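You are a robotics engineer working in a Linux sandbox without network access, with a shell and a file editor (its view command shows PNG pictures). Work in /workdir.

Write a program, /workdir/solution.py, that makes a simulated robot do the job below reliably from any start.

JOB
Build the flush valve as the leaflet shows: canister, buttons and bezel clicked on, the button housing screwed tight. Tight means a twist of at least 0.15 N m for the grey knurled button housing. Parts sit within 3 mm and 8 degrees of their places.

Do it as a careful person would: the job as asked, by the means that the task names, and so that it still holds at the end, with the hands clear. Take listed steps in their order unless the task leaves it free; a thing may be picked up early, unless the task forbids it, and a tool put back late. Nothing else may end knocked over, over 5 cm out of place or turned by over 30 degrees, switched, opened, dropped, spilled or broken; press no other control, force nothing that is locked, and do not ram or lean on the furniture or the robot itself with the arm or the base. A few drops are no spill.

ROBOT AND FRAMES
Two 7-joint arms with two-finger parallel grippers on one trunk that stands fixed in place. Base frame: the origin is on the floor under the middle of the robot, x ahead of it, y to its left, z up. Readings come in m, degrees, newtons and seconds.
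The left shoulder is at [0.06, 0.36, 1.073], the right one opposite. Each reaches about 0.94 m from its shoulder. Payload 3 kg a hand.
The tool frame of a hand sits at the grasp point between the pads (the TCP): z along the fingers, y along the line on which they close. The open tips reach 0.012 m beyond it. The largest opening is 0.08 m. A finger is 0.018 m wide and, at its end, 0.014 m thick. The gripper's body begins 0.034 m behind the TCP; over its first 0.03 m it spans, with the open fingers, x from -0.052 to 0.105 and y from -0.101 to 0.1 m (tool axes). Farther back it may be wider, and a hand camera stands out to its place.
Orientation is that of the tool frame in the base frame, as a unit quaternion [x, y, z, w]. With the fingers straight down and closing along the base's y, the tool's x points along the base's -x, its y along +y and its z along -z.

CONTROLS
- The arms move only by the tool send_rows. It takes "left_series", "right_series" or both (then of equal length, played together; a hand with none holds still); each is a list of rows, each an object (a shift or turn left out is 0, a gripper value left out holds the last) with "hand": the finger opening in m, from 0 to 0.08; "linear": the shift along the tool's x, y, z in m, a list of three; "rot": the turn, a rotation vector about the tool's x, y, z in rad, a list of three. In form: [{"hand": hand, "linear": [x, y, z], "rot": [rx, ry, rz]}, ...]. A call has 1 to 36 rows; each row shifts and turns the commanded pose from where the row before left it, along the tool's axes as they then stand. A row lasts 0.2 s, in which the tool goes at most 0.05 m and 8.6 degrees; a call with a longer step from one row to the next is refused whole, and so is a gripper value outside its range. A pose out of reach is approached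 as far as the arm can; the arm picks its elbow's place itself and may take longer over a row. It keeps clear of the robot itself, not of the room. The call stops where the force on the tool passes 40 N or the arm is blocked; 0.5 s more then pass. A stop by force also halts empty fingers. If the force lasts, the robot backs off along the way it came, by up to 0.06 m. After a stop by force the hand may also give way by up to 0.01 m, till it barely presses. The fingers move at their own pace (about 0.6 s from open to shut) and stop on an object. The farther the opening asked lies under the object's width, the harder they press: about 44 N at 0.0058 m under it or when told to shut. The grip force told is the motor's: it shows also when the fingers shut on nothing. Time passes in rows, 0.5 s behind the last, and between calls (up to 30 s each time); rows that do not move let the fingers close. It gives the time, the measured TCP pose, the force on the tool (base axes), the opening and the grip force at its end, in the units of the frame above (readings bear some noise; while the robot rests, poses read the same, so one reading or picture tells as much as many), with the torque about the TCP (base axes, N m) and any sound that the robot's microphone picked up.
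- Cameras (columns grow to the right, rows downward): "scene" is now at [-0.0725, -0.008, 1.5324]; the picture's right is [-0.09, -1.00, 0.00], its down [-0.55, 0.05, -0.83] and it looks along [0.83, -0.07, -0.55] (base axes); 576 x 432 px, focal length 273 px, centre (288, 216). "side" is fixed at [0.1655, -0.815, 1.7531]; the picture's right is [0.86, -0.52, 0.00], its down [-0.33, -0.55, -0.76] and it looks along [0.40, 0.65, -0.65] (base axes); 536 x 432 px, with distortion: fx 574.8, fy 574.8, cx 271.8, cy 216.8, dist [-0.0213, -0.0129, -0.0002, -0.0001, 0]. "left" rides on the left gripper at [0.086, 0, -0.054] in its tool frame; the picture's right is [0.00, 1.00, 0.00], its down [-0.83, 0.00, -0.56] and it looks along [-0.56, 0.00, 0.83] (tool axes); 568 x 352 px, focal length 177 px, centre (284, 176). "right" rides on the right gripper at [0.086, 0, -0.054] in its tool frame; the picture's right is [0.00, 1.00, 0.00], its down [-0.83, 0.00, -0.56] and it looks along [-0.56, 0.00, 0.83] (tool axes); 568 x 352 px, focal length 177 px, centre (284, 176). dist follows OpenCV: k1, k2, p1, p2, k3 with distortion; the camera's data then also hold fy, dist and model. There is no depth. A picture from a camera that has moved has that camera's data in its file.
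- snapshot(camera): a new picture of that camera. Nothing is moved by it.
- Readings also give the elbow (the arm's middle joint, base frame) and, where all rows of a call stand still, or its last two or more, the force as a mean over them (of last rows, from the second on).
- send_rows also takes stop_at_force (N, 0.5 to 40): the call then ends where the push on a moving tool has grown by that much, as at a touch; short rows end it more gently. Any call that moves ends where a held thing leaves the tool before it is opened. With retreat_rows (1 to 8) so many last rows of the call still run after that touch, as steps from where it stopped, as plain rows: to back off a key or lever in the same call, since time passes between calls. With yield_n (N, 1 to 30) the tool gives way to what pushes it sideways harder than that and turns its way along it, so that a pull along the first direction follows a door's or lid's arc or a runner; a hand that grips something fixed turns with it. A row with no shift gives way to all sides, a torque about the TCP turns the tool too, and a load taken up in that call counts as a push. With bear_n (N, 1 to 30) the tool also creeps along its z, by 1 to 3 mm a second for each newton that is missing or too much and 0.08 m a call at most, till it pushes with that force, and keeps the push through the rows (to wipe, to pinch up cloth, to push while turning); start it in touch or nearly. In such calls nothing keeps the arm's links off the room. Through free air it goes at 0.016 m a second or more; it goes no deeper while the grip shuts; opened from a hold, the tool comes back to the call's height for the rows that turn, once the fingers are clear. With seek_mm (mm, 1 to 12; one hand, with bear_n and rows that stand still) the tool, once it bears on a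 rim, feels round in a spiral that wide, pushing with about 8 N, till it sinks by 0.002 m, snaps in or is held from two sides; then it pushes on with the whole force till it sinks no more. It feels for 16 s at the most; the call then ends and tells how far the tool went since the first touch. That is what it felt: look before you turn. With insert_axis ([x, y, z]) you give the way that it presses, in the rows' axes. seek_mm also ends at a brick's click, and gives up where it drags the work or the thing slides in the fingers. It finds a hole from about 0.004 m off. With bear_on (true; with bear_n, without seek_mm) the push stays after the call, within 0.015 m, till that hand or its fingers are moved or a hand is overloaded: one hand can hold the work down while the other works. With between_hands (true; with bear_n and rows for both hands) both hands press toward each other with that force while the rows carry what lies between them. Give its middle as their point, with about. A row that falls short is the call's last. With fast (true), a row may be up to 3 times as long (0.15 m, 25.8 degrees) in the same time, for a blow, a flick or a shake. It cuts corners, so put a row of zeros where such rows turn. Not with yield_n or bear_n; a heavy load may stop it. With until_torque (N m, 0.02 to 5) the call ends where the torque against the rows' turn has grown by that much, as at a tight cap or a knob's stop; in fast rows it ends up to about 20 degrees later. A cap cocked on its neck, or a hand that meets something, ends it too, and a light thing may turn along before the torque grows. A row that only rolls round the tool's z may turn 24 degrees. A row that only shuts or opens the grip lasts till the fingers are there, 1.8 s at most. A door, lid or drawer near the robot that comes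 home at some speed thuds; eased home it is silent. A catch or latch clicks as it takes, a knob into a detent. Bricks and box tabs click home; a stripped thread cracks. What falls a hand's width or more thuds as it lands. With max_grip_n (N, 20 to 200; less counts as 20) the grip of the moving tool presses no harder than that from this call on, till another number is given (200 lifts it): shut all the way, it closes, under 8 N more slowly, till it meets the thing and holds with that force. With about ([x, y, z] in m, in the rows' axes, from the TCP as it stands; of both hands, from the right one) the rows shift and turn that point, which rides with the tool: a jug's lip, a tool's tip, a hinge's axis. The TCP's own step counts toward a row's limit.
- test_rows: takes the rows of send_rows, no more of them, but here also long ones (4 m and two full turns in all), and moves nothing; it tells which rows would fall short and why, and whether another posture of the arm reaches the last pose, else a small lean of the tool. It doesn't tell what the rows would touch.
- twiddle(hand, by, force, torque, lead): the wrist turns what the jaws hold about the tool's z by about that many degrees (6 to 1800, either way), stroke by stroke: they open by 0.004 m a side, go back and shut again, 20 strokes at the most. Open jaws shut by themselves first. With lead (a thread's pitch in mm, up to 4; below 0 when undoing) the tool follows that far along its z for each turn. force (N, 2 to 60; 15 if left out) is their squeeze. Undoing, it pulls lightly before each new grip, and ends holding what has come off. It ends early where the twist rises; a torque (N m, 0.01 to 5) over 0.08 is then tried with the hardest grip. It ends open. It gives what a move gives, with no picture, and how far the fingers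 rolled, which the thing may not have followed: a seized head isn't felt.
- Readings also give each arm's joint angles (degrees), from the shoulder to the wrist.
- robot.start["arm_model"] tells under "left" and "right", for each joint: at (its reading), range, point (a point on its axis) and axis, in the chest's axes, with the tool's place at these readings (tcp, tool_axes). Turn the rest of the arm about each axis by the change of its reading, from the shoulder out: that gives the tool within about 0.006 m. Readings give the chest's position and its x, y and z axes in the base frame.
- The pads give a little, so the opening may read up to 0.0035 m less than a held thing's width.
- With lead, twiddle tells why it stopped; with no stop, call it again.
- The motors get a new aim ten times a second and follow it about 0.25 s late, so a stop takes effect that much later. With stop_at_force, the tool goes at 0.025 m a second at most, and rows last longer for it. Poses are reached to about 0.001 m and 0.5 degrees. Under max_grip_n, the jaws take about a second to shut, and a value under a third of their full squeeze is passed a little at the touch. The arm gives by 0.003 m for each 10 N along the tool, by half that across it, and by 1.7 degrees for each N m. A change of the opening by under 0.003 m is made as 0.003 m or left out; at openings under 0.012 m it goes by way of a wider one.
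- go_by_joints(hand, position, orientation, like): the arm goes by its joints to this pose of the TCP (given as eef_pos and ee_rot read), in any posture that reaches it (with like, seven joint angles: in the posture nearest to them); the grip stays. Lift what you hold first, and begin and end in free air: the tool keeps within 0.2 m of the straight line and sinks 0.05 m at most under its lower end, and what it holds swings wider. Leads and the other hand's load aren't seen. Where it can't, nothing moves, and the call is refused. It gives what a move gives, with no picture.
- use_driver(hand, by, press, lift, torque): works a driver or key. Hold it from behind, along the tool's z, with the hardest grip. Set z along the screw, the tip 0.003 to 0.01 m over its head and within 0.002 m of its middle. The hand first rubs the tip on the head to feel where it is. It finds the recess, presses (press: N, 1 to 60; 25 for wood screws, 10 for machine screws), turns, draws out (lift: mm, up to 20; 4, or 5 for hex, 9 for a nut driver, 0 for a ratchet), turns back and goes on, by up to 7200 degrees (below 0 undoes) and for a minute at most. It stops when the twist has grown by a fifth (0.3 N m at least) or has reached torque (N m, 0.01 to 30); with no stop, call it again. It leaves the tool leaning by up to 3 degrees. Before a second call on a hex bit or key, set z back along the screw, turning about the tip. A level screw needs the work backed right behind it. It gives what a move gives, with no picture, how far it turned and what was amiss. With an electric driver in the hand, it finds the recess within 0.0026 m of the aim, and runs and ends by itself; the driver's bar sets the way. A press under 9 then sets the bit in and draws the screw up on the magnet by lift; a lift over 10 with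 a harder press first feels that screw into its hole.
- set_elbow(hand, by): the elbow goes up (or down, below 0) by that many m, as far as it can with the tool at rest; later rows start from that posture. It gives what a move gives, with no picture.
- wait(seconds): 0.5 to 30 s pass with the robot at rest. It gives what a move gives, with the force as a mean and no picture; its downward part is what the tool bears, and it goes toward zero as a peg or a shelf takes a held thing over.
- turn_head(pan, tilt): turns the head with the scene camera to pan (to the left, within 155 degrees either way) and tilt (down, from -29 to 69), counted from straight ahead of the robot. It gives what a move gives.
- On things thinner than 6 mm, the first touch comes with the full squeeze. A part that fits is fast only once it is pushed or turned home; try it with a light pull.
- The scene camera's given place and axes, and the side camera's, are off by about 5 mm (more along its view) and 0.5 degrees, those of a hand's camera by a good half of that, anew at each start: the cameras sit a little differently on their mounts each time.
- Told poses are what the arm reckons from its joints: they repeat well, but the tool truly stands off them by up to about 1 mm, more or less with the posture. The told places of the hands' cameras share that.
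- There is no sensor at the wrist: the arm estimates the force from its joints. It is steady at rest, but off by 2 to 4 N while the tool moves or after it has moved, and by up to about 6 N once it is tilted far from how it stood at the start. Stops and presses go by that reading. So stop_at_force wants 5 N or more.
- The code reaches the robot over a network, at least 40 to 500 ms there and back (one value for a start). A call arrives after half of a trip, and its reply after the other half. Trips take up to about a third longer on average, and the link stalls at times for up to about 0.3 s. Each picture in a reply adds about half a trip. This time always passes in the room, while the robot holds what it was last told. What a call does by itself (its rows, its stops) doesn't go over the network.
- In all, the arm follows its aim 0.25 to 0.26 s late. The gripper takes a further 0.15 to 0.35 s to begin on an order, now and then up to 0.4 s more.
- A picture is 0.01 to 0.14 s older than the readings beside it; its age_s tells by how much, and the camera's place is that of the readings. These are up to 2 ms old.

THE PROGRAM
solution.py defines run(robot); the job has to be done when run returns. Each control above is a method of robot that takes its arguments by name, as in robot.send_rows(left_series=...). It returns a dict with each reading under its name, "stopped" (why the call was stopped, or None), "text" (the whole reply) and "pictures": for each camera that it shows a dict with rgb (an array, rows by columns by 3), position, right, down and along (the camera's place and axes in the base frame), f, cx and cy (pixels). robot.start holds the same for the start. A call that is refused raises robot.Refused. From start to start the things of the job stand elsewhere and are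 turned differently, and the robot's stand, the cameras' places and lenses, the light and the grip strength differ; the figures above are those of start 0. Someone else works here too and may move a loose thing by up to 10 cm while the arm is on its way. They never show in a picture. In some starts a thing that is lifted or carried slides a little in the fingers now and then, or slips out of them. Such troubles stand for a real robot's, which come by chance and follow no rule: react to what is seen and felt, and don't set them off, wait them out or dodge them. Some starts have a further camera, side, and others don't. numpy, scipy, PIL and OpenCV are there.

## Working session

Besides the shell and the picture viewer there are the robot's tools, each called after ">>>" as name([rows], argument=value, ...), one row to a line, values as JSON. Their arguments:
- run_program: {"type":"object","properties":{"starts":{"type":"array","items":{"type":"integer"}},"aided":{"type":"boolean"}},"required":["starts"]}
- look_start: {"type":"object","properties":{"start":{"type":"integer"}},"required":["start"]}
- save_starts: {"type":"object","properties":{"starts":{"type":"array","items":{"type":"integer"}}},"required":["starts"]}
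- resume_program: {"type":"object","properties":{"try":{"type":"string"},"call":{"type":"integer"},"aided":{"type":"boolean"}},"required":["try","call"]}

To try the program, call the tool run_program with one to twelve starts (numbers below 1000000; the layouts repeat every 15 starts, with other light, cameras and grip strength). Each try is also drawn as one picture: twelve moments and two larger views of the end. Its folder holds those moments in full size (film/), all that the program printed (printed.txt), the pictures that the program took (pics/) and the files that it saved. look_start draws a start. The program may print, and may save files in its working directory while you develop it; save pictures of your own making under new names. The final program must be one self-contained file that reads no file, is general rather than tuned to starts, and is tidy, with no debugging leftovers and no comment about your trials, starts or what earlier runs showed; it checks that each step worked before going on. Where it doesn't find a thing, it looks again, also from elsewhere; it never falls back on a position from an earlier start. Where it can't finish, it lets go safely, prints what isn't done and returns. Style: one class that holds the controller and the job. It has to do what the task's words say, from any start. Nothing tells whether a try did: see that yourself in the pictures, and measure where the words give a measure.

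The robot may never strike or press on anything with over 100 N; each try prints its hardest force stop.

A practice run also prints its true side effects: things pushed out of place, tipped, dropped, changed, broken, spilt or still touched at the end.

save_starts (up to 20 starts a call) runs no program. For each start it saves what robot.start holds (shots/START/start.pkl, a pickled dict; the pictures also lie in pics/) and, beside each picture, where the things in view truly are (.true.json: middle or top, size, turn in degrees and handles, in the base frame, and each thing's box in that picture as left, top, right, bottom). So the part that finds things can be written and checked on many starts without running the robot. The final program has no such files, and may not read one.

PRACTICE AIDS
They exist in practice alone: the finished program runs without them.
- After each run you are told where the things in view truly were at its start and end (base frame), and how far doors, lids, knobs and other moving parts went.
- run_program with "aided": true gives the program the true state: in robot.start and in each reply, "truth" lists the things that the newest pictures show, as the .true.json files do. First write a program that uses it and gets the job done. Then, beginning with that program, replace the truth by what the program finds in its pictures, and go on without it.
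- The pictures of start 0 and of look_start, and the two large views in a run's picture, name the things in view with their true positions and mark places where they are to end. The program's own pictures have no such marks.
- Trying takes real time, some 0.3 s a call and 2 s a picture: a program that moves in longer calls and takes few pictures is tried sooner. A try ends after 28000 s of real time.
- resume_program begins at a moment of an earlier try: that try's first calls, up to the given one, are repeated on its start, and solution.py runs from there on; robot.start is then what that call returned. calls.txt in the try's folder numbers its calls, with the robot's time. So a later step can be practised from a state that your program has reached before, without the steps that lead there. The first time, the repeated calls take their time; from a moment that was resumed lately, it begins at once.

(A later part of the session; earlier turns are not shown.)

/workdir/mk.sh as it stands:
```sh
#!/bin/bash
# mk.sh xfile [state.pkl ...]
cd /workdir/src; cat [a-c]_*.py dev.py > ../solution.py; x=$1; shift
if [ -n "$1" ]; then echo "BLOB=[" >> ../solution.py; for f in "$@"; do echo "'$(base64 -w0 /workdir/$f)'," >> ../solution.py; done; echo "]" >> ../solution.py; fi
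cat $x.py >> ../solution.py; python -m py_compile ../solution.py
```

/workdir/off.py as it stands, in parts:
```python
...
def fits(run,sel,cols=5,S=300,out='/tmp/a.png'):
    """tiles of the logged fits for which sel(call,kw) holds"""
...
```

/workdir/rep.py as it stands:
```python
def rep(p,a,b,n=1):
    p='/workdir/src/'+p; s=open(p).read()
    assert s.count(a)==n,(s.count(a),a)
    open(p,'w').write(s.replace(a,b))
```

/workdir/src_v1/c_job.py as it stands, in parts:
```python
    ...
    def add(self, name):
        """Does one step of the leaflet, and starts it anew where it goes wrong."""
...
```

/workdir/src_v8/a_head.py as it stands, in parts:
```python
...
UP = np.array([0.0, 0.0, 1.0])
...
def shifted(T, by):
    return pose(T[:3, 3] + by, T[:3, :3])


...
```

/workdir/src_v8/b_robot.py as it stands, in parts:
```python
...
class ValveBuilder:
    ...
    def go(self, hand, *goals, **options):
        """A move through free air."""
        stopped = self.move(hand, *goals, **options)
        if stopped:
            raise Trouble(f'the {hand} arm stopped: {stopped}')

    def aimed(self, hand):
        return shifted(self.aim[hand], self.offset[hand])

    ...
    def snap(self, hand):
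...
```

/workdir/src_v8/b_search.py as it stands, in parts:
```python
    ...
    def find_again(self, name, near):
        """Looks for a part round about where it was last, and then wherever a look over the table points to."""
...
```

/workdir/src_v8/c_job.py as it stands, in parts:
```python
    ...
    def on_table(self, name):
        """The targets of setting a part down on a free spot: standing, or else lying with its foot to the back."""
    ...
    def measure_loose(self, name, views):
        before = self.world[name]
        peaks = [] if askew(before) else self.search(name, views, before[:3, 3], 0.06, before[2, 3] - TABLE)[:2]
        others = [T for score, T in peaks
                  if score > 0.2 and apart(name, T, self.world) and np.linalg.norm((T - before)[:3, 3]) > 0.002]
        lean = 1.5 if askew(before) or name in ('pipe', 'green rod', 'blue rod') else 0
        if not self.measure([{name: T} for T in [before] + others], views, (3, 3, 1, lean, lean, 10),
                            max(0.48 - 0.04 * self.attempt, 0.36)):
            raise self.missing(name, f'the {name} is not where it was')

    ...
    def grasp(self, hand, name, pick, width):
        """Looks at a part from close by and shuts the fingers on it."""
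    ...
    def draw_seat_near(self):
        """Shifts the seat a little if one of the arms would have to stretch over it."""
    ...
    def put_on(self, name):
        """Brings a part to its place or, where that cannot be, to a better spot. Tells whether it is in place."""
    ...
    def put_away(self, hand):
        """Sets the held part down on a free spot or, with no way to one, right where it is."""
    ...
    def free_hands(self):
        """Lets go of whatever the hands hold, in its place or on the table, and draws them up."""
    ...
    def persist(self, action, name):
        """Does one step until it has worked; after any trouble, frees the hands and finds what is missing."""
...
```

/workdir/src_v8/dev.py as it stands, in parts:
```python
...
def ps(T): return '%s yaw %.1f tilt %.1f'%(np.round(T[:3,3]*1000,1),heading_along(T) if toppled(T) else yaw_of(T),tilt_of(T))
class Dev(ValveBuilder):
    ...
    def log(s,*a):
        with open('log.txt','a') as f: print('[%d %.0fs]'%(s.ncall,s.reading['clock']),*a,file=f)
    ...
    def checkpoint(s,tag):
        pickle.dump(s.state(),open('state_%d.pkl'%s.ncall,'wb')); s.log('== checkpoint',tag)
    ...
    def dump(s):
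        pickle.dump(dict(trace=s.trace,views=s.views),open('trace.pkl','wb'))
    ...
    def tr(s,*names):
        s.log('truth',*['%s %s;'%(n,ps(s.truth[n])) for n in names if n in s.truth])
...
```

```bash
cd /workdir && for r in 190 192 197 199 200 201 202 204 206 208 209; do python sm.py 053_start$r | grep -E "^##| X | POP|THUD|<the|replanned" | cut -c1-300; done
```

```text
## runs/053_start190
134/285s ring left p5 5 0 3 d21 .48 <the ring is not where it was> .84 .35 .31 .29 .25 .21 <found ring [668.   67.6 740. ] yaw 0.0 tilt 0.0>
150/322s ring left p5 5 0 3 d21 .42 <the ring is not where it was> .83 .29 .30 .30 .22 .22 <found ring [667.9  67.5 740. ] yaw -0.0 tilt 0.0>
269/548s housing left p5 5 -20 18 d0 .86 .23 g47.5 .62 .63 .69 h.86 H.86 o v0.99 .73 .72 g47.3 .73 .73 g47.5 POP .68 .69 g47.1 SNAP turned 765.4 <yaws tight | true S -61 H-C 32 B-S -9> .46 .61 <yaws back, seen B-S -2.7 | true S -56 H-C 33 B-S -3>
## runs/053_start192
91/193s float left p0 0 0 -1 d43 <moved float [ 80. -58.   0.] yaw -4> .12 <the float is not where it was> .92 .81 .28 .26 .21 .20 .22 .16 .31 .26 .25 <found float [802.7 114.3 740. ] yaw 0.0 tilt 0.0>
231/440s housing left p0 0 30 41 d0 .83 g47.3 .69 .69 .71 h.84 H.84 o v0.17 POP SNAP .65 .67 g47.2 .67 .68 g47.2 turned 745.6 <yaws tight | true S -124 H-C -9 B-S -8> .68 .68 <yaws back, seen B-S 1.1 | true S -123 H-C -7 B-S 1>
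421/768s bezel right p0 0 -10 3 d0 .95 g54.5 <the bezel slipped out of the fingers> .97 .41 .30 .32 .34 .36 .24 .22 <found bezel [ 596.9 -238.9  740. ] yaw -121.3 tilt 0.0>
443/808s bezel right p0 0 20 39 d0 .96 g54.2 <the bezel slipped out of the fingers> .95 .38 .30 .30 .32 .33 .14 .15 <found bezel [ 596.4 -239.1  740. ] yaw -118.4 tilt 0.0>
## runs/053_start197
231/445s housing left p0 0 -30 -9 d0 .92 g47.2 .73 .73 .84 h.95 H.95 o v0.32 POP SNAP .73 .73 g47.5 .74 .74 g47.5 .74 .73 g47.5 turned 746.7 <yaws tight | true S -84 H-C 7 B-S -9> .76 .77 <yaws back, seen B-S 0.4 | true S -82 H-C 9 B-S 1>
## runs/053_start199
393/711s large button left p0 0 -20 -55 d0 .84 g22.9 .77 .76 h.65 H.77 X o SNAP v0.63
## runs/053_start200
## runs/053_start201
250/485s housing left p0 0 40 48 d0 .91 g47.2 .71 .72 .78 h.91 H.91 o v0.34 POP SNAP .69 .72 g47.6 .70 .71 g47.2 turned 741.0 <yaws tight | true S -111 H-C 8 B-S -7> .73 .75 <yaws back, seen B-S 1.4 | true S -109 H-C 11 B-S 1>
## runs/053_start202
111/216s float left p5 5 0 -2 d43 <moved float [67. 17.  0.] yaw -7> .09 <the float is not where it was> .99 .95 .36 .46 .36 .36 .39 .41 .24 .27 .48 .36 .33 <found float [726.3  83.3 740. ] yaw 0.6 tilt 0.0>
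259/476s housing left p5 5 -40 -17 d0 .93 g47.3 .70 .71 .85 h.92 H.92 o v0.39 .71 .75 g47.3 POP SNAP .73 .73 g47.5 POP SNAP .70 .72 g47.2 turned 746.6 <yaws tight | true S -95 H-C -3 B-S -11> .76 .77 <yaws back, seen B-S -0.8 | true S -94 H-C -2 B-S 0>
## runs/053_start204
242/468s housing left p0 0 -30 -49 d0 .94 g47.2 .76 .75 .84 h.95 H.95 o POP v0.41 SNAP .71 .74 g47.2 .74 .77 g47.6 .72 .73 g47.6 turned 743.0 <yaws tight | true S -130 H-C -5 B-S -7> .67 .83 <yaws back, seen B-S 0.1 | true S -126 H-C -4 B-S 1>
421/793s large button left p0 0 80 63 d0 <moved large button [-33. -62.   0.] yaw 7> .03 <the large button is not where it was> <posture right [-52.4, -7.5, 44.9, 137.0, 6.9, 48.5, -5.0]> .94 .87 .39 .41 .58 .64 .40 .45 .47 .43 <found large button [ 594.6 -165.7  740. ] yaw -0.0 tilt 0.0>
## runs/053_start206
250/454s housing left p0 0 -50 -16 d0 .90 g47.3 .67 .68 .75 h.27 H.92 [ 0.15 -0.17  2.56] swing 0.3 o POP v0.72 SNAP .76 .76 g47.3 .72 .72 g47.0 .71 .70 g47.3 turned 745.3 <yaws tight | true S -87 H-C 59 B-S -9> .66 .77 <yaws back, seen B-S 0.6 | true S -84 H-C 60 B-S 0>
376/663s blue rod right p0 0 0 -26 d1 .92 g11.6 THUD <the blue rod slipped out of the fingers> .72 .45 .28 .36 .88 .45 .42 .54 .59 .29 .34 .28 .31 <found blue rod [ 811.6 -237.1  748. ] yaw -0.0 tilt 0.0>
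## runs/053_start208
91/192s float left p0 0 -60 -0 d43 .76 g43.2 THUD <the float slipped out of the fingers> <moved float [-1. -4.  0.] yaw -8> .99 .97 .93 .27 .39 .34 .32 .33 .36 .32 .35 .25 .25 <found float [744.7 102.3 740. ] yaw -1.2 tilt 0.0>
244/466s housing left p0 0 -50 11 d0 .93 g47.1 .77 .77 .84 h.60 H.94 [ 0.04 -0.17  2.39] swing 0.3 o v0.83 POP SNAP .74 .74 g47.4 .78 .77 g47.4 turned 745.7 <yaws tight | true S -63 H-C 69 B-S -10> .76 .81 <yaws back, seen B-S 0.4 | true S -62 H-C 70 B-S 1>
## runs/053_start209
133/253s ring left p0 0 -40 5 d22 .64 .64 g36.6 THUD <the ring slipped out of the fingers> <moved ring [ 0.  0. -4.] yaw 0> .92 .28 .16 .36 .25 .32 <found ring [688.5  70.4 740. ] yaw 0.0 tilt 0.0>
154/293s ring left p0 0 -50 4 d22 .59 .56 g37.0 THUD <the ring slipped out of the fingers> .85 .36 .16 .35 .33 .27 <found ring [688.6  71.3 740. ] yaw -0.0 tilt 0.0>
287/510s housing left p0 0 -60 -23 d0 .93 g47.4 .68 .69 .77 h.93 H.93 o v0.73 .74 .76 g47.4 POP SNAP .72 .74 g47.4 .71 .73 g47.4 turned 740.2 <yaws tight | true S -101 H-C -7 B-S -8> .72 .74 <yaws back, seen B-S 2.8 | true S -99 H-C -6 B-S 1>
```

```bash
cd /workdir && grep -h "===== seat" runs/051_start188/log.txt; grep -c "===== seat" runs/05[013]*/log.txt | grep -v ":[01]$"; cat /tmp/f2.py; grep -h "fit \['ring'\]  3" runs/05[013]*/log.txt | awk '{print $NF}' | sort | head -12 | tr '\n' ' '; python - <<'EOF'
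exec(open('/workdir/off.py').read())
seen=set()
def sel(n,kw):
    ok=list(kw['things'])==['ring'] and tuple(kw['spread'][:3])==(3,3,1) and n not in seen
    if ok: seen.add(n); print(n,kw['out'][1],ps(kw['out'][0]['ring']))
    return ok
fits('053_start190',sel,cols=3,S=330)
EOF
```

```text
[44 86s] ===== seat right [-30. -25.   0.]
[86 175s] ===== seat left [-35.   0.   0.]
runs/051_start188/log.txt:2
runs/053_start203/log.txt:2
exec(open('/workdir/off.py').read())
run=sys.argv[1]; name=sys.argv[2]; calls=[int(a) for a in sys.argv[3:]]; seen=set()
def sel(n,kw):
    ok=(n in calls or not calls) and n not in seen and name==list(kw['things'])[0] and len(seen)<3 and not kw['kw'].get('in_hand')
    if ok: seen.add(n)
    return ok
fits(run,sel,cols=4,S=320)
0.13 0.15 0.16 0.16 0.20 0.21 0.22 0.22 0.24 0.24 0.25 0.25 140 0.47530864197530864 [667.9  68.  740.7] yaw 0.0 tilt 0.0
156 0.4158730158730159 [667.7  68.1 740.4] yaw 0.0 tilt 0.0
172 0.4299363057324841 [667.8  67.8 740.6] yaw -0.0 tilt 0.0
```

View /tmp/a.png

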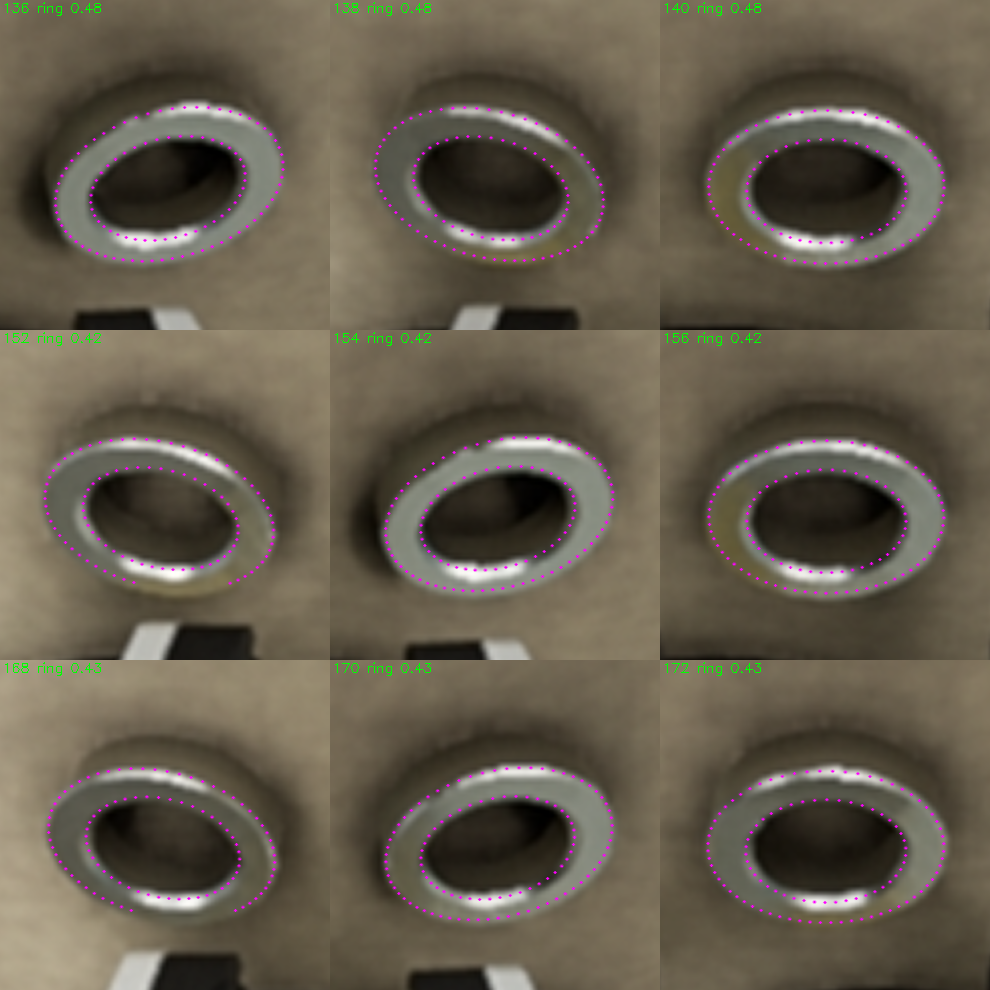

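```bash
cd /workdir && for s in 8 128 143 158 173 188 203; do for d in runs/*_start$s; do [ -f $d/log.txt ] && echo $d $(grep -h "===== seat" $d/log.txt | cut -d' ' -f4-) $(tail -1 $d/printed.txt); done; done; python sm.py 053_start190 | sed -n 2,3p | cut -c1-100;  grep -h "===== seat" runs/05[013]*/log.txt | cut -d' ' -f5- | sort | uniq -c
```

```text
runs/019_start128 seat right [-30. -25. 0.]
runs/022_start143 seat right [-30. -25. 0.] seat left [-35. 0. 0.] done 1140.9 4
runs/033_start158 seat right [-30. -25. 0.] seat left [-35. 0. 0.] done 2307.2 1 0
runs/033_start173 seat right [-30. -25. 0.] seat left [-35. 0. 0.] done 923.2 4 0
runs/051_start188 seat right [-30. -25. 0.] seat left [-35. 0. 0.] done 836.8 4 0
runs/053_start203 seat right [-30. -25. 0.] seat left [-35. 0. 0.] done 1107.7 4 0
44/96s seat left [-30. -25.   0.] .79 .79 g15.2
61/154s washer right p5 5 -20 29 d12 .87 g44.5 .82 .82 h.77 H.77 o v12.51 <moved washer [  1.   0. -
      6 left [-30. -25.   0.]
      2 left [-35.   0.   0.]
      2 left [-35.   5.   0.]
      2 left [-40.   0.   0.]
      1 right [-25.  20.   0.]
      2 right [-30.   5.   0.]
      1 right [-30.  10.   0.]
      2 right [-30.  15.   0.]
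      2 right [-30. -25.   0.]
      2 right [-35.  15.   0.]
```

```bash
cd /workdir && python - <<'EOF'
from rep import rep
rep('c_job.py','max(0.48 - 0.04 * self.attempt, 0.36)','max(0.48 - 0.06 * self.attempt, 0.3)')
EOF
python final.py && cp solution.py final_v3.py && wc -l solution.py && grep -n "self.log\|self.tr(\|checkpoint\|mishap\|report\|self.note\|yaws(" solution.py
```

```text
lines 1564 over 120: []
1564 solution.py
483:        """The measured tool pose, in the frame that this hand's camera reports in."""
```

>>> run_program(starts=[210,211,212,213,214,215,216,217,218,219,220,221])

```text
start 210: the program ran to its end; ended at 885 s after 460 calls; force stops 0; side effects: none; picture: runs/054_start210/film.png
truly, at the start (base frame, m): valve seat middle [0.748, 0.018, 0.782], turned -122.0 degrees; red seal washer middle [0.796, -0.209, 0.761], turned -96.0 degrees; black piston tube middle [0.863, 0.108, 0.792], turned -74.0 degrees; yellow float middle [0.704, 0.176, 0.756], turned -95.0 degrees; steel weight ring middle [0.631, 0.098, 0.745], turned -100.0 degrees; white overflow pipe middle [0.781, -0.349, 0.81], turned -96.0 degrees; orange pipe brace middle [0.713, 0.311, 0.745], turned -80.0 degrees; blue push rod middle [0.79, -0.264, 0.763], turned -96.0 degrees; green push rod middle [0.786, -0.304, 0.763], turned -96.0 degrees; blue valve canister middle [0.808, 0.308, 0.796], turned -116.0 degrees; grey knurled button housing middle [0.593, 0.28, 0.76], turned -95.0 degrees; large flush button middle [0.647, -0.113, 0.749], turned -114.0 degrees; small flush button middle [0.713, -0.237, 0.749], turned -81.0 degrees; chrome button bezel middle [0.575, -0.167, 0.756], turned -99.0 degrees; valve parts board middle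 [0.789, -0.279, 0.755], turned -96.0 degrees
truly, at the end (base frame, m): valve seat middle [0.718, -0.004, 0.782], turned -121.0 degrees; red seal washer middle [0.726, 0.009, 0.779], turned -87.0 degrees; black piston tube middle [0.726, 0.009, 0.834], turned -85.0 degrees; yellow float middle [0.726, 0.009, 0.802], turned -106.0 degrees; steel weight ring middle [0.726, 0.008, 0.823], turned -101.0 degrees; white overflow pipe middle [0.697, -0.042, 0.824], turned -31.0 degrees; orange pipe brace middle [0.712, -0.016, 0.866], turned 60.0 degrees; blue push rod middle [0.731, 0.017, 0.91], turned -77.0 degrees; blue valve canister middle [0.726, 0.009, 0.832], turned -136.0 degrees; grey knurled button housing middle [0.726, 0.009, 0.891], turned -120.0 degrees; large flush button middle [0.731, 0.017, 0.925], turned -124.0 degrees; small flush button middle [0.72, -0.003, 0.925], turned -72.0 degrees; chrome button bezel middle [0.726, 0.009, 0.912], turned -120.0 degrees; valve parts board middle [0.789, -0.279, 0.755], turned -96.0 degrees
The flush valve is built.

start 211: the program ran to its end; ended at 989 s after 485 calls; force stops 0; side effects: none; picture: runs/054_start211/film.png
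truly, at the start (base frame, m): valve seat middle [0.749, -0.016, 0.782], turned -57.0 degrees; red seal washer middle [0.801, -0.245, 0.761], turned -94.0 degrees; black piston tube middle [0.932, 0.15, 0.792], turned -123.0 degrees; yellow float middle [0.712, 0.119, 0.756], turned -93.0 degrees; steel weight ring middle [0.624, 0.054, 0.745], turned -52.0 degrees; white overflow pipe middle [0.792, -0.385, 0.81], turned -94.0 degrees; orange pipe brace middle [0.724, 0.266, 0.745], turned -121.0 degrees; blue push rod middle [0.798, -0.3, 0.763], turned -94.0 degrees; green push rod middle [0.795, -0.34, 0.763], turned -94.0 degrees; blue valve canister middle [0.827, 0.283, 0.796], turned -67.0 degrees; grey knurled button housing middle [0.581, 0.314, 0.76], turned -75.0 degrees; large flush button middle [0.834, -0.134, 0.749], turned -76.0 degrees; small flush button middle [0.673, -0.238, 0.749], turned -90.0 degrees; chrome button bezel middle [0.586, -0.119, 0.756], turned -84.0 degrees; valve parts board middle [0.797, -0.315, 0.755], turned -94.0 degrees
truly, at the end (base frame, m): valve seat middle [0.748, -0.013, 0.782], turned -56.0 degrees; red seal washer middle [0.74, -0.001, 0.779], turned -111.0 degrees; black piston tube middle [0.74, -0.001, 0.834], turned -130.0 degrees; yellow float middle [0.739, -0.001, 0.802], turned -88.0 degrees; steel weight ring middle [0.739, -0.001, 0.823], turned -48.0 degrees; white overflow pipe middle [0.773, -0.048, 0.824], turned -146.0 degrees; orange pipe brace middle [0.756, -0.025, 0.866], turned 123.0 degrees; blue valve canister middle [0.74, -0.001, 0.832], turned -103.0 degrees; grey knurled button housing middle [0.74, -0.001, 0.891], turned -58.0 degrees; large flush button middle [0.784, -0.086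, 0.752], turned 178.0 degrees; small flush button middle [0.747, -0.013, 0.925], turned -128.0 degrees; chrome button bezel middle [0.586, -0.119, 0.756], turned -84.0 degrees; valve parts board middle [0.797, -0.315, 0.755], turned -94.0 degrees
canister: the canister has been moved
large button: the large button slipped out of the fingers
large button: no arm can take the large button where it is
large button: no arm can take the large button where it is
large button: no arm can take the large button where it is
large button: no arm can take the large button where it is
large button: no arm can take the large button where it is
large button: no arm can take the large button where it is
large button: no arm can take the large button where it is
giving up on the large button
Not done: large button, bezel.

start 212: the program ran to its end; ended at 828 s after 474 calls; force stops 0; side effects: none; picture: runs/054_start212/film.png
truly, at the start (base frame, m): valve seat middle [0.709, 0.003, 0.782], turned -82.0 degrees; red seal washer middle [0.849, -0.187, 0.761], turned -89.0 degrees; black piston tube middle [0.823, 0.183, 0.792], turned -109.0 degrees; yellow float middle [0.595, 0.073, 0.756], turned -108.0 degrees; steel weight ring middle [0.653, 0.14, 0.745], turned -94.0 degrees; white overflow pipe middle [0.852, -0.327, 0.81], turned -89.0 degrees; orange pipe brace middle [0.747, 0.302, 0.745], turned -68.0 degrees; blue push rod middle [0.85, -0.242, 0.763], turned -89.0 degrees; green push rod middle [0.851, -0.282, 0.763], turned -89.0 degrees; blue valve canister middle [0.911, 0.174, 0.796], turned -87.0 degrees; grey knurled button housing middle [0.61, 0.32, 0.76], turned -66.0 degrees; large flush button middle [0.778, -0.101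, 0.749], turned -61.0 degrees; small flush button middle [0.776, -0.205, 0.749], turned -83.0 degrees; chrome button bezel middle [0.611, -0.249, 0.756], turned -95.0 degrees
truly, at the end (base frame, m): valve seat middle [0.709, 0.005, 0.782], turned -83.0 degrees; red seal washer middle [0.708, 0.02, 0.779], turned -82.0 degrees; black piston tube middle [0.708, 0.02, 0.834], turned -122.0 degrees; yellow float middle [0.707, 0.02, 0.802], turned -111.0 degrees; steel weight ring middle [0.707, 0.02, 0.823], turned -97.0 degrees; white overflow pipe middle [0.715, -0.038, 0.825], turned 7.0 degrees; orange pipe brace middle [0.71, -0.008, 0.866], turned -85.0 degrees; blue push rod middle [0.707, 0.031, 0.91], turned -43.0 degrees; green push rod middle [0.709, 0.007, 0.91], turned -64.0 degrees; blue valve canister middle [0.707, 0.021, 0.832], turned -92.0 degrees; grey knurled button housing middle [0.707, 0.021, 0.891], turned -85.0 degrees; large flush button middle [0.707, 0.031, 0.925], turned -115.0 degrees; small flush button middle [0.709, 0.007, 0.925], turned -19.0 degrees; chrome button bezel middle [0.707, 0.021, 0.912], turned -84.0 degrees; valve parts board middle [0.85, -0.257, 0.755], turned -89.0 degrees
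ring: the ring slipped out of the fingers
The flush valve is built.

start 213: the program ran to its end; ended at 1122 s after 529 calls; force stops 1, the hardest at 40 N; side effects: none; picture: runs/054_start213/film.png
truly, at the start (base frame, m): valve seat middle [0.72, -0.008, 0.782], turned -77.0 degrees; red seal washer middle [0.861, -0.191, 0.761], turned -93.0 degrees; black piston tube middle [0.827, 0.12, 0.792], turned -91.0 degrees; yellow float middle [0.733, 0.151, 0.756], turned -83.0 degrees; steel weight ring middle [0.648, 0.143, 0.745], turned -105.0 degrees; white overflow pipe middle [0.855, -0.33, 0.81], turned -93.0 degrees; orange pipe brace middle [0.669, 0.301, 0.745], turned -85.0 degrees; blue push rod middle [0.859, -0.246, 0.763], turned -93.0 degrees; green push rod middle [0.857, -0.286, 0.763], turned -93.0 degrees; blue valve canister middle [0.853, 0.26, 0.796], turned -74.0 degrees; grey knurled button housing middle [0.596, 0.283, 0.76], turned -94.0 degrees; large flush button middle [0.786, -0.112, 0.749], turned -113.0 degrees; small flush button middle [0.784, -0.24, 0.749], turned -113.0 degrees; chrome button bezel middle [0.63, -0.139, 0.756], turned -53.0 degrees
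truly, at the end (base frame, m): valve seat middle [0.722, -0.006, 0.782], turned -75.0 degrees; red seal washer middle [0.718, 0.008, 0.779], turned -67.0 degrees; black piston tube middle [0.718, 0.008, 0.834], turned -95.0 degrees; yellow float middle [0.718, 0.008, 0.802], turned -98.0 degrees; steel weight ring middle [0.718, 0.008, 0.823], turned -109.0 degrees; white overflow pipe middle [0.733, -0.047, 0.824], turned 16.0 degrees; orange pipe brace middle [0.725, -0.02, 0.866], turned -74.0 degrees; blue push rod middle [0.716, 0.018, 0.91], turned -49.0 degrees; green push rod middle [0.72, -0.005, 0.91], turned -71.0 degrees; blue valve canister middle [0.718, 0.008, 0.832], turned -108.0 degrees; grey knurled button housing middle [0.718, 0.008, 0.891], turned -77.0 degrees; large flush button middle [0.716, 0.018, 0.925], turned -160.0 degrees; small flush button middle [0.72, -0.005, 0.925], turned -19.0 degrees; chrome button bezel middle [0.718, 0.008, 0.912], turned -75.0 degrees; valve parts board middle [0.858, -0.261, 0.755], turned -93.0 degrees
canister: the canister slipped out of the fingers
The flush valve is built.

start 214: the program ran to its end; ended at 1111 s after 518 calls; force stops 0; side effects: none; picture: runs/054_start214/film.png
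truly, at the start (base frame, m): valve seat middle [0.721, -0.014, 0.782], turned -102.0 degrees; red seal washer middle [0.837, -0.17, 0.761], turned -82.0 degrees; black piston tube middle [0.836, 0.088, 0.792], turned -70.0 degrees; yellow float middle [0.706, 0.166, 0.756], turned -118.0 degrees; steel weight ring middle [0.601, 0.076, 0.745], turned -98.0 degrees; white overflow pipe middle [0.857, -0.309, 0.81], turned -82.0 degrees; orange pipe brace middle [0.722, 0.295, 0.745], turned -85.0 degrees; blue push rod middle [0.845, -0.224, 0.763], turned -82.0 degrees; green push rod middle [0.851, -0.264, 0.763], turned -82.0 degrees; blue valve canister middle [0.823, 0.274, 0.796], turned -73.0 degrees; grey knurled button housing middle [0.616, 0.282, 0.76], turned -108.0 degrees; large flush button middle [0.586, -0.122, 0.749], turned -54.0 degrees; small flush button middle [0.815, -0.107, 0.749], turned -57.0 degrees; chrome button bezel middle [0.614, -0.26, 0.756], turned -110.0 degrees; valve parts board middle [0.847, -0.239, 0.755], turned -82.0 degrees
truly, at the end (base frame, m): valve seat middle [0.719, -0.013, 0.782], turned -102.0 degrees; black piston tube middle [0.722, 0.002, 0.834], turned -82.0 degrees; yellow float middle [0.721, 0.002, 0.802], turned -138.0 degrees; white overflow pipe middle [0.711, -0.055, 0.824], turned -7.0 degrees; orange pipe brace middle [0.717, -0.026, 0.866], turned -100.0 degrees; blue push rod middle [0.724, 0.013, 0.91], turned -176.0 degrees; green push rod middle [0.72, -0.01, 0.91], turned -61.0 degrees; blue valve canister middle [0.723, 0.003, 0.832], turned -94.0 degrees; grey knurled button housing middle [0.723, 0.003, 0.891], turned -100.0 degrees; chrome button bezel middle [0.723, 0.003, 0.912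], turned -98.0 degrees; valve parts board middle [0.847, -0.239, 0.755], turned -82.0 degrees
ring: the ring slipped out of the fingers
blue rod: the blue rod slipped out of the fingers
The flush valve is built.

start 215: the program ran to its end; ended at 835 s after 469 calls; force stops 0; side effects: none; picture: runs/054_start215/film.png
truly, at the start (base frame, m): valve seat middle [0.751, 0.03, 0.782], turned -125.0 degrees; red seal washer middle [0.837, -0.105, 0.761], turned -103.0 degrees; black piston tube middle [0.857, 0.207, 0.792], turned -86.0 degrees; yellow float middle [0.748, 0.169, 0.756], turned -82.0 degrees; steel weight ring middle [0.621, 0.128, 0.745], turned -101.0 degrees; white overflow pipe middle [0.805, -0.241, 0.81], turned -103.0 degrees; orange pipe brace middle [0.762, 0.34, 0.745], turned -63.0 degrees; blue push rod middle [0.824, -0.159, 0.763], turned -103.0 degrees; green push rod middle [0.815, -0.198, 0.763], turned -103.0 degrees; blue valve canister middle [0.932, 0.164, 0.796], turned -99.0 degrees; grey knurled button housing middle [0.612, 0.246, 0.76], turned -63.0 degrees; large flush button middle [0.623, -0.056, 0.749], turned -108.0 degrees; small flush button middle [0.735, -0.13, 0.749], turned -75.0 degrees; chrome button bezel middle [0.576, -0.127, 0.756], turned -91.0 degrees; valve parts board middle [0.821, -0.173, 0.755], turned -103.0 degrees
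truly, at the end (base frame, m): valve seat middle [0.726, 0.007, 0.782], turned -123.0 degrees; red seal washer middle [0.734, 0.02, 0.779], turned -95.0 degrees; black piston tube middle [0.734, 0.019, 0.834], turned -98.0 degrees; yellow float middle [0.733, 0.019, 0.802], turned -96.0 degrees; steel weight ring middle [0.734, 0.019, 0.823], turned -84.0 degrees; white overflow pipe middle [0.703, -0.029, 0.824], turned -62.0 degrees; orange pipe brace middle [0.719, -0.005, 0.866], turned 59.0 degrees; blue push rod middle [0.739, 0.029, 0.91], turned -86.0 degrees; blue valve canister middle [0.734, 0.02, 0.832], turned -110.0 degrees; grey knurled button housing middle [0.734, 0.02, 0.891], turned -121.0 degrees; large flush button middle [0.739, 0.029, 0.925], turned -79.0 degrees; small flush button middle [0.727, 0.008, 0.925], turned -121.0 degrees; chrome button bezel middle [0.734, 0.02, 0.912], turned -120.0 degrees; valve parts board middle [0.821, -0.173, 0.755], turned -103.0 degrees
The flush valve is built.

start 216: the program ran to its end; ended at 920 s after 450 calls; force stops 0; side effects: none; picture: runs/054_start216/film.png
truly, at the start (base frame, m): valve seat middle [0.777, 0.001, 0.782], turned -110.0 degrees; red seal washer middle [0.848, -0.248, 0.761], turned -111.0 degrees; black piston tube middle [0.861, 0.143, 0.792], turned -81.0 degrees; yellow float middle [0.703, 0.192, 0.756], turned -88.0 degrees; steel weight ring middle [0.578, 0.107, 0.745], turned -74.0 degrees; white overflow pipe middle [0.798, -0.379, 0.81], turned -111.0 degrees; orange pipe brace middle [0.788, 0.297, 0.745], turned -90.0 degrees; blue push rod middle [0.828, -0.3, 0.763], turned -111.0 degrees; green push rod middle [0.814,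 -0.337, 0.763], turned -111.0 degrees; blue valve canister middle [0.872, 0.253, 0.796], turned -99.0 degrees; grey knurled button housing middle [0.636, 0.256, 0.76], turned -90.0 degrees; large flush button middle [0.734, -0.11, 0.749], turned -93.0 degrees; small flush button middle [0.718, -0.217, 0.749], turned -91.0 degrees; chrome button bezel middle [0.6, -0.133, 0.756], turned -107.0 degrees; valve parts board middle [0.823, -0.314, 0.755], turned -111.0 degrees
truly, at the end (base frame, m): valve seat middle [0.744, 0.007, 0.782], turned -110.0 degrees; red seal washer middle [0.749, 0.02, 0.779], turned -91.0 degrees; black piston tube middle [0.749, 0.021, 0.834], turned -122.0 degrees; yellow float middle [0.75, 0.021, 0.802], turned -107.0 degrees; steel weight ring middle [0.749, 0.021, 0.823], turned -66.0 degrees; white overflow pipe middle [0.73, -0.034, 0.824], turned -47.0 degrees; orange pipe brace middle [0.74, -0.007, 0.866], turned -108.0 degrees; blue push rod middle [0.752, 0.029, 0.91], turned -90.0 degrees; green push rod middle [0.745, 0.007, 0.91], turned -114.0 degrees; blue valve canister middle [0.749, 0.021, 0.832], turned -117.0 degrees; grey knurled button housing middle [0.749, 0.021, 0.891], turned -108.0 degrees; large flush button middle [0.752, 0.029, 0.925], turned -132.0 degrees; small flush button middle [0.745, 0.007, 0.925], turned -49.0 degrees; chrome button bezel middle [0.749, 0.021, 0.912], turned -107.0 degrees; valve parts board middle [0.823, -0.314, 0.755], turned -111.0 degrees
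The flush valve is built.

start 217: the program ran to its end; ended at 834 s after 477 calls; force stops 0; side effects: none; picture: runs/054_start217/film.png
truly, at the start (base frame, m): valve seat middle [0.785, -0.039, 0.782], turned -95.0 degrees; red seal washer middle [0.833, -0.24, 0.761], turned -115.0 degrees; black piston tube middle [0.871, 0.073, 0.792], turned -84.0 degrees; yellow float middle [0.66, 0.067, 0.756], turned -69.0 degrees; steel weight ring middle [0.577, 0.099, 0.745], turned -63.0 degrees; white overflow pipe middle [0.774, -0.367, 0.81], turned -115.0 degrees; orange pipe brace middle [0.767, 0.316, 0.745], turned -82.0 degrees; blue push rod middle [0.81, -0.29, 0.763], turned -115.0 degrees; green push rod middle [0.793, -0.326, 0.763], turned -115.0 degrees; blue valve canister middle [0.917, 0.17, 0.796], turned -79.0 degrees; grey knurled button housing middle [0.596, 0.233, 0.76], turned -90.0 degrees; large flush button middle [0.638, -0.074, 0.749], turned -76.0 degrees; small flush button middle [0.783, -0.169, 0.749], turned -83.0 degrees; chrome button bezel middle [0.644, -0.154, 0.756], turned -50.0 degrees
truly, at the end (base frame, m): valve seat middle [0.75, -0.023, 0.782], turned -95.0 degrees; red seal washer middle [0.751, -0.008, 0.779], turned -99.0 degrees; black piston tube middle [0.751, -0.008, 0.834], turned -99.0 degrees; yellow float middle [0.75, -0.008, 0.802], turned -74.0 degrees; steel weight ring middle [0.751, -0.008, 0.823], turned -82.0 degrees; white overflow pipe middle [0.748, -0.066, 0.824], turned -34.0 degrees; orange pipe brace middle [0.749, -0.036, 0.866], turned -92.0 degrees; blue push rod middle [0.751, 0.002, 0.91], turned -78.0 degrees; green push rod middle [0.75, -0.021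, 0.91], turned -90.0 degrees; blue valve canister middle [0.75, -0.008, 0.832], turned -92.0 degrees; grey knurled button housing middle [0.75, -0.008, 0.891], turned -92.0 degrees; large flush button middle [0.751, 0.002, 0.925], turned -49.0 degrees; small flush button middle [0.75, -0.021, 0.925], turned -95.0 degrees; chrome button bezel middle [0.75, -0.008, 0.912], turned -93.0 degrees; valve parts board middle [0.804, -0.303, 0.755], turned -115.0 degrees
The flush valve is built.

start 218: the program ran to its end; ended at 558 s after 242 calls; force stops 0; side effects: none; picture: runs/054_start218/film.png
truly, at the start (base frame, m): valve seat middle [0.786, 0.011, 0.782], turned -90.0 degrees; red seal washer middle [0.833, -0.121, 0.761], turned -82.0 degrees; black piston tube middle [0.826, 0.123, 0.792], turned -75.0 degrees; yellow float middle [0.732, 0.141, 0.756], turned -80.0 degrees; steel weight ring middle [0.636, 0.081, 0.745], turned -59.0 degrees; white overflow pipe middle [0.852, -0.26, 0.81], turned -82.0 degrees; orange pipe brace middle [0.701, 0.323, 0.745], turned -94.0 degrees; blue push rod middle [0.841, -0.176, 0.763], turned -82.0 degrees; green push rod middle [0.846, -0.215, 0.763], turned -82.0 degrees; blue valve canister middle [0.843, 0.285, 0.796], turned -61.0 degrees; grey knurled button housing middle [0.595, 0.261, 0.76], turned -60.0 degrees; large flush button middle [0.733, -0.141, 0.749], turned -56.0 degrees; small flush button middle [0.69, -0.274, 0.749], turned -84.0 degrees; chrome button bezel middle [0.626, -0.174, 0.756], turned -118.0 degrees; valve parts board middle [0.843, -0.191, 0.755], turned -82.0 degrees
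truly, at the end (base frame, m): valve seat middle [0.683, -0.028, 0.782], turned -85.0 degrees; red seal washer middle [0.6, 0.159, 0.743], turned -82.0 degrees; black piston tube middle [0.826, 0.123, 0.792], turned -75.0 degrees; yellow float middle [0.732, 0.141, 0.756], turned -80.0 degrees; steel weight ring middle [0.636, 0.081, 0.745], turned -59.0 degrees; white overflow pipe middle [0.852, -0.26, 0.81], turned -82.0 degrees; orange pipe brace middle [0.701, 0.323, 0.745], turned -94.0 degrees; blue push rod middle [0.841, -0.176, 0.763], turned -82.0 degrees; green push rod middle [0.846, -0.215, 0.763], turned -82.0 degrees; blue valve canister middle [0.843, 0.285, 0.796], turned -61.0 degrees; grey knurled button housing middle [0.595, 0.261, 0.76], turned -60.0 degrees; large flush button middle [0.733, -0.141, 0.749], turned -56.0 degrees; small flush button middle [0.69, -0.274, 0.749], turned -84.0 degrees; chrome button bezel middle [0.626, -0.174, 0.756], turned -118.0 degrees
washer: the valve is not where it was
washer: the fingers did not shut on the washer
washer: the fingers did not shut on the washer
washer: the fingers did not shut on the washer
washer: the fingers did not shut on the washer
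washer: the fingers did not shut on the washer
washer: the fingers did not shut on the washer
washer: the fingers did not shut on the washer
giving up on the washer
Not done: washer, tube, float, ring, canister, pipe, brace, housing, green rod, blue rod, small button, large button, bezel.

start 219: the program ran to its end; ended at 1002 s after 456 calls; force stops 0; side effects: none; picture: runs/054_start219/film.png
truly, at the start (base frame, m): valve seat middle [0.757, -0.013, 0.782], turned -127.0 degrees; red seal washer middle [0.84, -0.189, 0.761], turned -57.0 degrees; black piston tube middle [0.84, 0.133, 0.792], turned -67.0 degrees; yellow float middle [0.75, 0.149, 0.756], turned -76.0 degrees; steel weight ring middle [0.654, 0.12, 0.745], turned -124.0 degrees; white overflow pipe middle [0.915, -0.307, 0.81], turned -57.0 degrees; orange pipe brace middle [0.688, 0.266, 0.745], turned -55.0 degrees; blue push rod middle [0.869, -0.235, 0.763], turned -57.0 degrees; green push rod middle [0.891, -0.269, 0.763], turned -57.0 degrees; blue valve canister middle [0.813, 0.276, 0.796], turned -104.0 degrees; grey knurled button housing middle [0.571, 0.259, 0.76], turned -79.0 degrees; large flush button middle [0.627, -0.104, 0.749], turned -65.0 degrees; small flush button middle [0.724, -0.154, 0.749], turned -85.0 degrees; chrome button bezel middle [0.633, -0.206, 0.756], turned -111.0 degrees
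truly, at the end (base frame, m): valve seat middle [0.716, -0.01, 0.782], turned -126.0 degrees; red seal washer middle [0.725, 0.003, 0.779], turned -33.0 degrees; black piston tube middle [0.726, 0.002, 0.834], turned -71.0 degrees; yellow float middle [0.726, 0.003, 0.802], turned -122.0 degrees; steel weight ring middle [0.725, 0.003, 0.823], turned -131.0 degrees; white overflow pipe middle [0.691, -0.045, 0.824], turned -23.0 degrees; orange pipe brace middle [0.707, -0.02, 0.866], turned 52.0 degrees; blue push rod middle [0.729, 0.011, 0.91], turned -35.0 degrees; green push rod middle [0.72, -0.01, 0.91], turned -39.0 degrees; blue valve canister middle [0.725, 0.002, 0.832], turned -124.0 degrees; grey knurled button housing middle [0.725, 0.002, 0.891], turned -115.0 degrees; large flush button middle [0.729, 0.011, 0.925], turned -53.0 degrees; small flush button middle [0.72, -0.01, 0.925], turned -116.0 degrees; chrome button bezel middle [0.725, 0.002, 0.912], turned -114.0 degrees
The flush valve is built.

start 220: the program ran to its end; ended at 932 s after 480 calls; force stops 0; side effects: none; picture: runs/054_start220/film.png
truly, at the start (base frame, m): valve seat middle [0.785, 0.014, 0.782], turned -58.0 degrees; red seal washer middle [0.789, -0.131, 0.761], turned -74.0 degrees; black piston tube middle [0.819, 0.166, 0.792], turned -77.0 degrees; yellow float middle [0.73, 0.159, 0.756], turned -91.0 degrees; steel weight ring middle [0.668, 0.068, 0.745], turned -126.0 degrees; white overflow pipe middle [0.826, -0.265, 0.81], turned -74.0 degrees; orange pipe brace middle [0.728, 0.339, 0.745], turned -107.0 degrees; blue push rod middle [0.803, -0.184, 0.763], turned -74.0 degrees; green push rod middle [0.814, -0.222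, 0.763], turned -74.0 degrees; blue valve canister middle [0.818, 0.287, 0.796], turned -74.0 degrees; grey knurled button housing middle [0.637, 0.238, 0.76], turned -73.0 degrees; large flush button middle [0.719, -0.151, 0.749], turned -97.0 degrees; small flush button middle [0.619, -0.188, 0.749], turned -114.0 degrees; chrome button bezel middle [0.701, -0.307, 0.756], turned -90.0 degrees; valve parts board middle [0.807, -0.198, 0.755], turned -74.0 degrees
truly, at the end (base frame, m): valve seat middle [0.756, -0.009, 0.782], turned -59.0 degrees; red seal washer middle [0.749, 0.004, 0.779], turned -113.0 degrees; black piston tube middle [0.749, 0.003, 0.834], turned -58.0 degrees; yellow float middle [0.748, 0.004, 0.802], turned -121.0 degrees; steel weight ring middle [0.748, 0.003, 0.823], turned -125.0 degrees; white overflow pipe middle [0.779, -0.046, 0.824], turned -113.0 degrees; orange pipe brace middle [0.765, -0.021, 0.866], turned -58.0 degrees; blue push rod middle [0.745, 0.012, 0.91], turned -19.0 degrees; green push rod middle [0.755, -0.008, 0.91], turned -57.0 degrees; blue valve canister middle [0.749, 0.003, 0.832], turned -99.0 degrees; grey knurled button housing middle [0.749, 0.003, 0.891], turned -63.0 degrees; large flush button middle [0.745, 0.012, 0.925], turned -30.0 degrees; small flush button middle [0.755, -0.008, 0.925], turned -105.0 degrees; chrome button bezel middle [0.749, 0.003, 0.912], turned -64.0 degrees; valve parts board middle [0.807, -0.198, 0.755], turned -74.0 degrees
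The flush valve is built.

start 221: the program ran to its end; ended at 879 s after 495 calls; force stops 0; side effects: none; picture: runs/054_start221/film.png
truly, at the start (base frame, m): valve seat middle [0.753, -0.025, 0.782], turned -85.0 degrees; red seal washer middle [0.809, -0.182, 0.761], turned -87.0 degrees; black piston tube middle [0.86, 0.153, 0.792], turned -86.0 degrees; yellow float middle [0.634, 0.073, 0.756], turned -128.0 degrees; steel weight ring middle [0.579, 0.195, 0.745], turned -58.0 degrees; white overflow pipe middle [0.817, -0.322, 0.81], turned -87.0 degrees; orange pipe brace middle [0.719, 0.29, 0.745], turned -108.0 degrees; blue push rod middle [0.812, -0.237, 0.763], turned -87.0 degrees; green push rod middle [0.815, -0.277, 0.763], turned -87.0 degrees; blue valve canister middle [0.816, 0.279, 0.796], turned -120.0 degrees; grey knurled button housing middle [0.62, 0.326, 0.76], turned -82.0 degrees; large flush button middle [0.688, -0.188, 0.749], turned -78.0 degrees; small flush button middle [0.618, -0.1, 0.749], turned -109.0 degrees; chrome button bezel middle [0.618, -0.258, 0.756], turned -94.0 degrees; valve parts board middle [0.813, -0.252, 0.755], turned -87.0 degrees
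truly, at the end (base frame, m): valve seat middle [0.725, -0.014, 0.782], turned -82.0 degrees; red seal washer middle [0.723, 0.001, 0.779], turned -65.0 degrees; black piston tube middle [0.723, 0.001, 0.834], turned -90.0 degrees; yellow float middle [0.722, 0.001, 0.802], turned -133.0 degrees; steel weight ring middle [0.722, 0.001, 0.823], turned -30.0 degrees; white overflow pipe middle [0.731, -0.056, 0.824], turned 38.0 degrees; orange pipe brace middle [0.727, -0.029, 0.866], turned 99.0 degrees; blue push rod middle [0.722, 0.009, 0.91], turned -43.0 degrees; green push rod middle [0.724, -0.013, 0.91], turned -95.0 degrees; blue valve canister middle [0.723, 0.0, 0.832], turned -146.0 degrees; grey knurled button housing middle [0.723, 0.0, 0.891], turned -87.0 degrees; large flush button middle [0.722, 0.009, 0.925], turned 155.0 degrees; small flush button middle [0.724, -0.013, 0.925], turned -57.0 degrees; chrome button bezel middle [0.723, 0.0, 0.912], turned -86.0 degrees; valve parts board middle [0.813, -0.252, 0.755], turned -87.0 degrees
pipe: the pipe slipped out of the fingers
The flush valve is built.
```

```bash
cd /workdir && ls runs/054_start218 runs/054_start218/pics | head -30; sed -n 60,125p runs/054_start218/calls.txt | cut -c1-220
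```

```text
runs/054_start218:
calls.txt
film
film.png
pics
printed.txt
solution.py

runs/054_start218/pics:
000_left.json
000_left.png
000_right.json
000_right.png
000_scene.json
000_scene.png
000_side.json
000_side.png
005_left.json
005_left.png
008_left.json
008_left.png
010_left.json
010_left.png
013_left.json
013_left.png
015_left.json
015_left.png
018_left.json
018_left.png
020_left.json
60 154.3 s send_rows
61 154.6 s snapshot
62 156.3 s send_rows
63 156.5 s snapshot
64 158.2 s send_rows
65 158.5 s snapshot
66 159.7 s send_rows
67 161.3 s send_rows
68 162.6 s send_rows
69 164.6 s send_rows
70 166.4 s send_rows
71 167.9 s send_rows
72 170.3 s send_rows
73 170.6 s snapshot
74 172.9 s send_rows
75 173.2 s snapshot
76 176.1 s send_rows
77 176.4 s snapshot
78 183.1 s send_rows
79 184.8 s send_rows
80 186.6 s send_rows
81 188.4 s send_rows
82 190.2 s send_rows
83 194.0 s send_rows
84 197.4 s send_rows
85 197.7 s snapshot
86 201.4 s send_rows
87 201.6 s snapshot
88 207.6 s send_rows
89 207.9 s snapshot
90 211.6 s send_rows
91 211.8 s snapshot
92 218.2 s send_rows
93 230.0 s send_rows
94 230.2 s snapshot
95 232.2 s send_rows
96 232.4 s snapshot
97 234.2 s send_rows
98 234.4 s snapshot
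99 235.6 s send_rows
100 236.8 s send_rows
101 238.1 s send_rows
102 240.1 s send_rows
103 242.3 s send_rows
104 244.6 s send_rows
105 246.3 s send_rows
106 248.3 s send_rows
107 252.9 s send_rows
108 255.5 s send_rows
109 255.8 s snapshot
110 259.5 s send_rows
111 259.8 s snapshot
112 265.8 s send_rows
113 266.0 s snapshot
114 269.7 s send_rows
115 270.0 s snapshot
116 276.2 s send_rows
117 279.0 s go_by_joints
118 290.2 s send_rows
119 290.4 s snapshot
120 293.2 s send_rows
121 293.5 s snapshot
122 295.3 s send_rows
123 295.5 s snapshot
124 296.7 s send_rows
125 297.9 s send_rows
```

View /workdir/runs/054_start218/film.png

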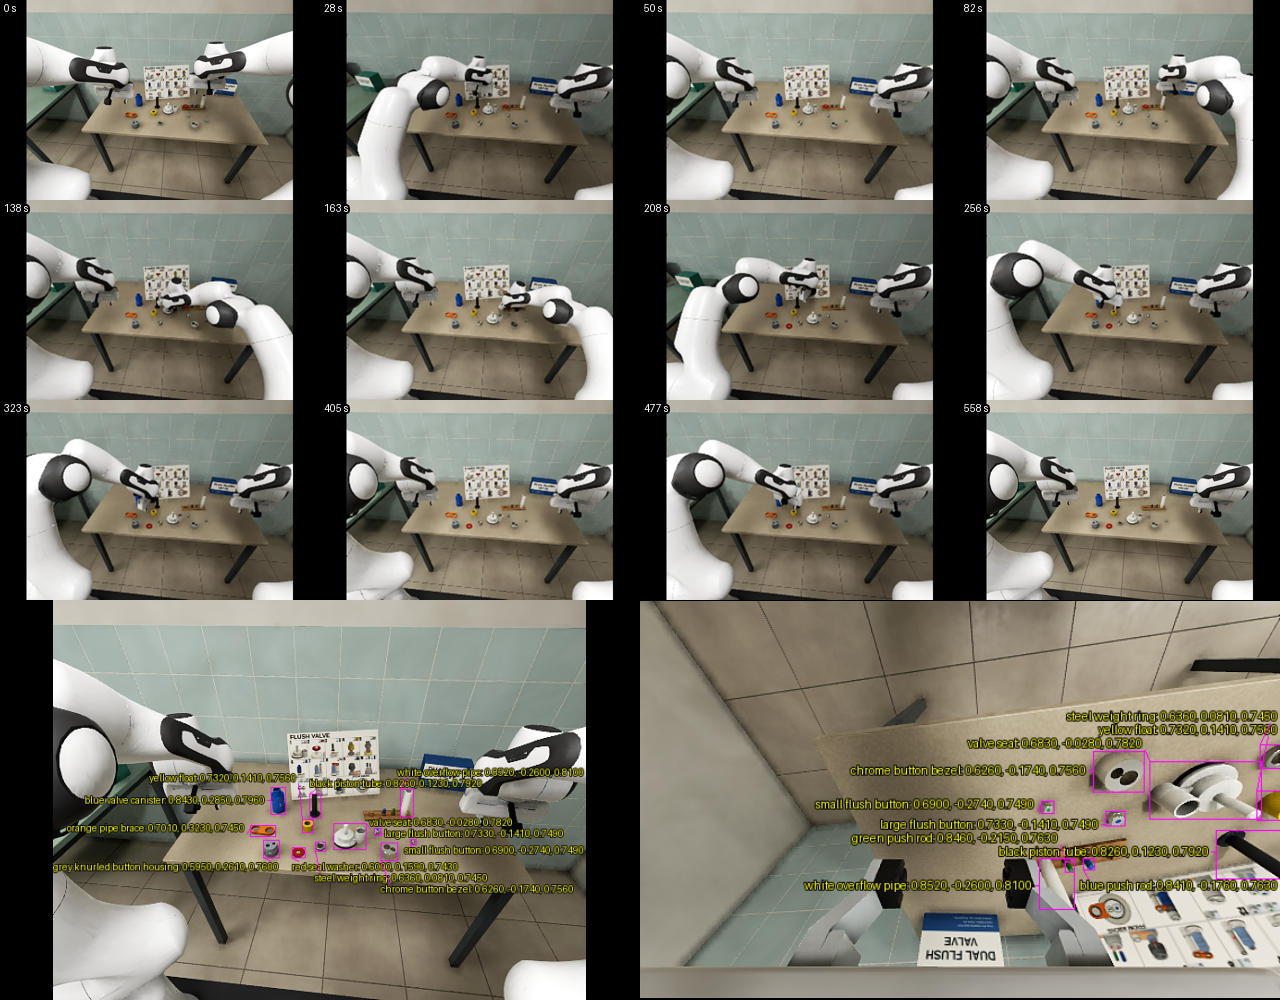

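```bash
cd /workdir && cat > src/x10.py <<'EOF'
def run(robot):
    b=Dev(robot)
    try:
        b.persist(b.take_stock,'seat')
        b.draw_seat_near()
        plan=b.plan('washer',b.on_table('washer'))
        b.grasp(plan.hand,'washer',plan.pick,plan.width)
        b.go(plan.hand, shifted(b.aimed(plan.hand), UP * 0.04), step=0.015)
        b.put_away(plan.hand); b.checkpoint('away'); b.tr('washer')
        for k in range(2):
            try: b.put_on('washer'); break
            except Trouble as t:
                print(t); b.log('note',t); b.tr('washer'); b.snap('left'); b.snap('right'); b.free_hands(); b.find_again('washer',b.lost.pop('washer')); b.tr('washer')
    except Exception: print(traceback.format_exc())
    b.dump()
EOF
./mk.sh x10
```

```text
(no output)
```

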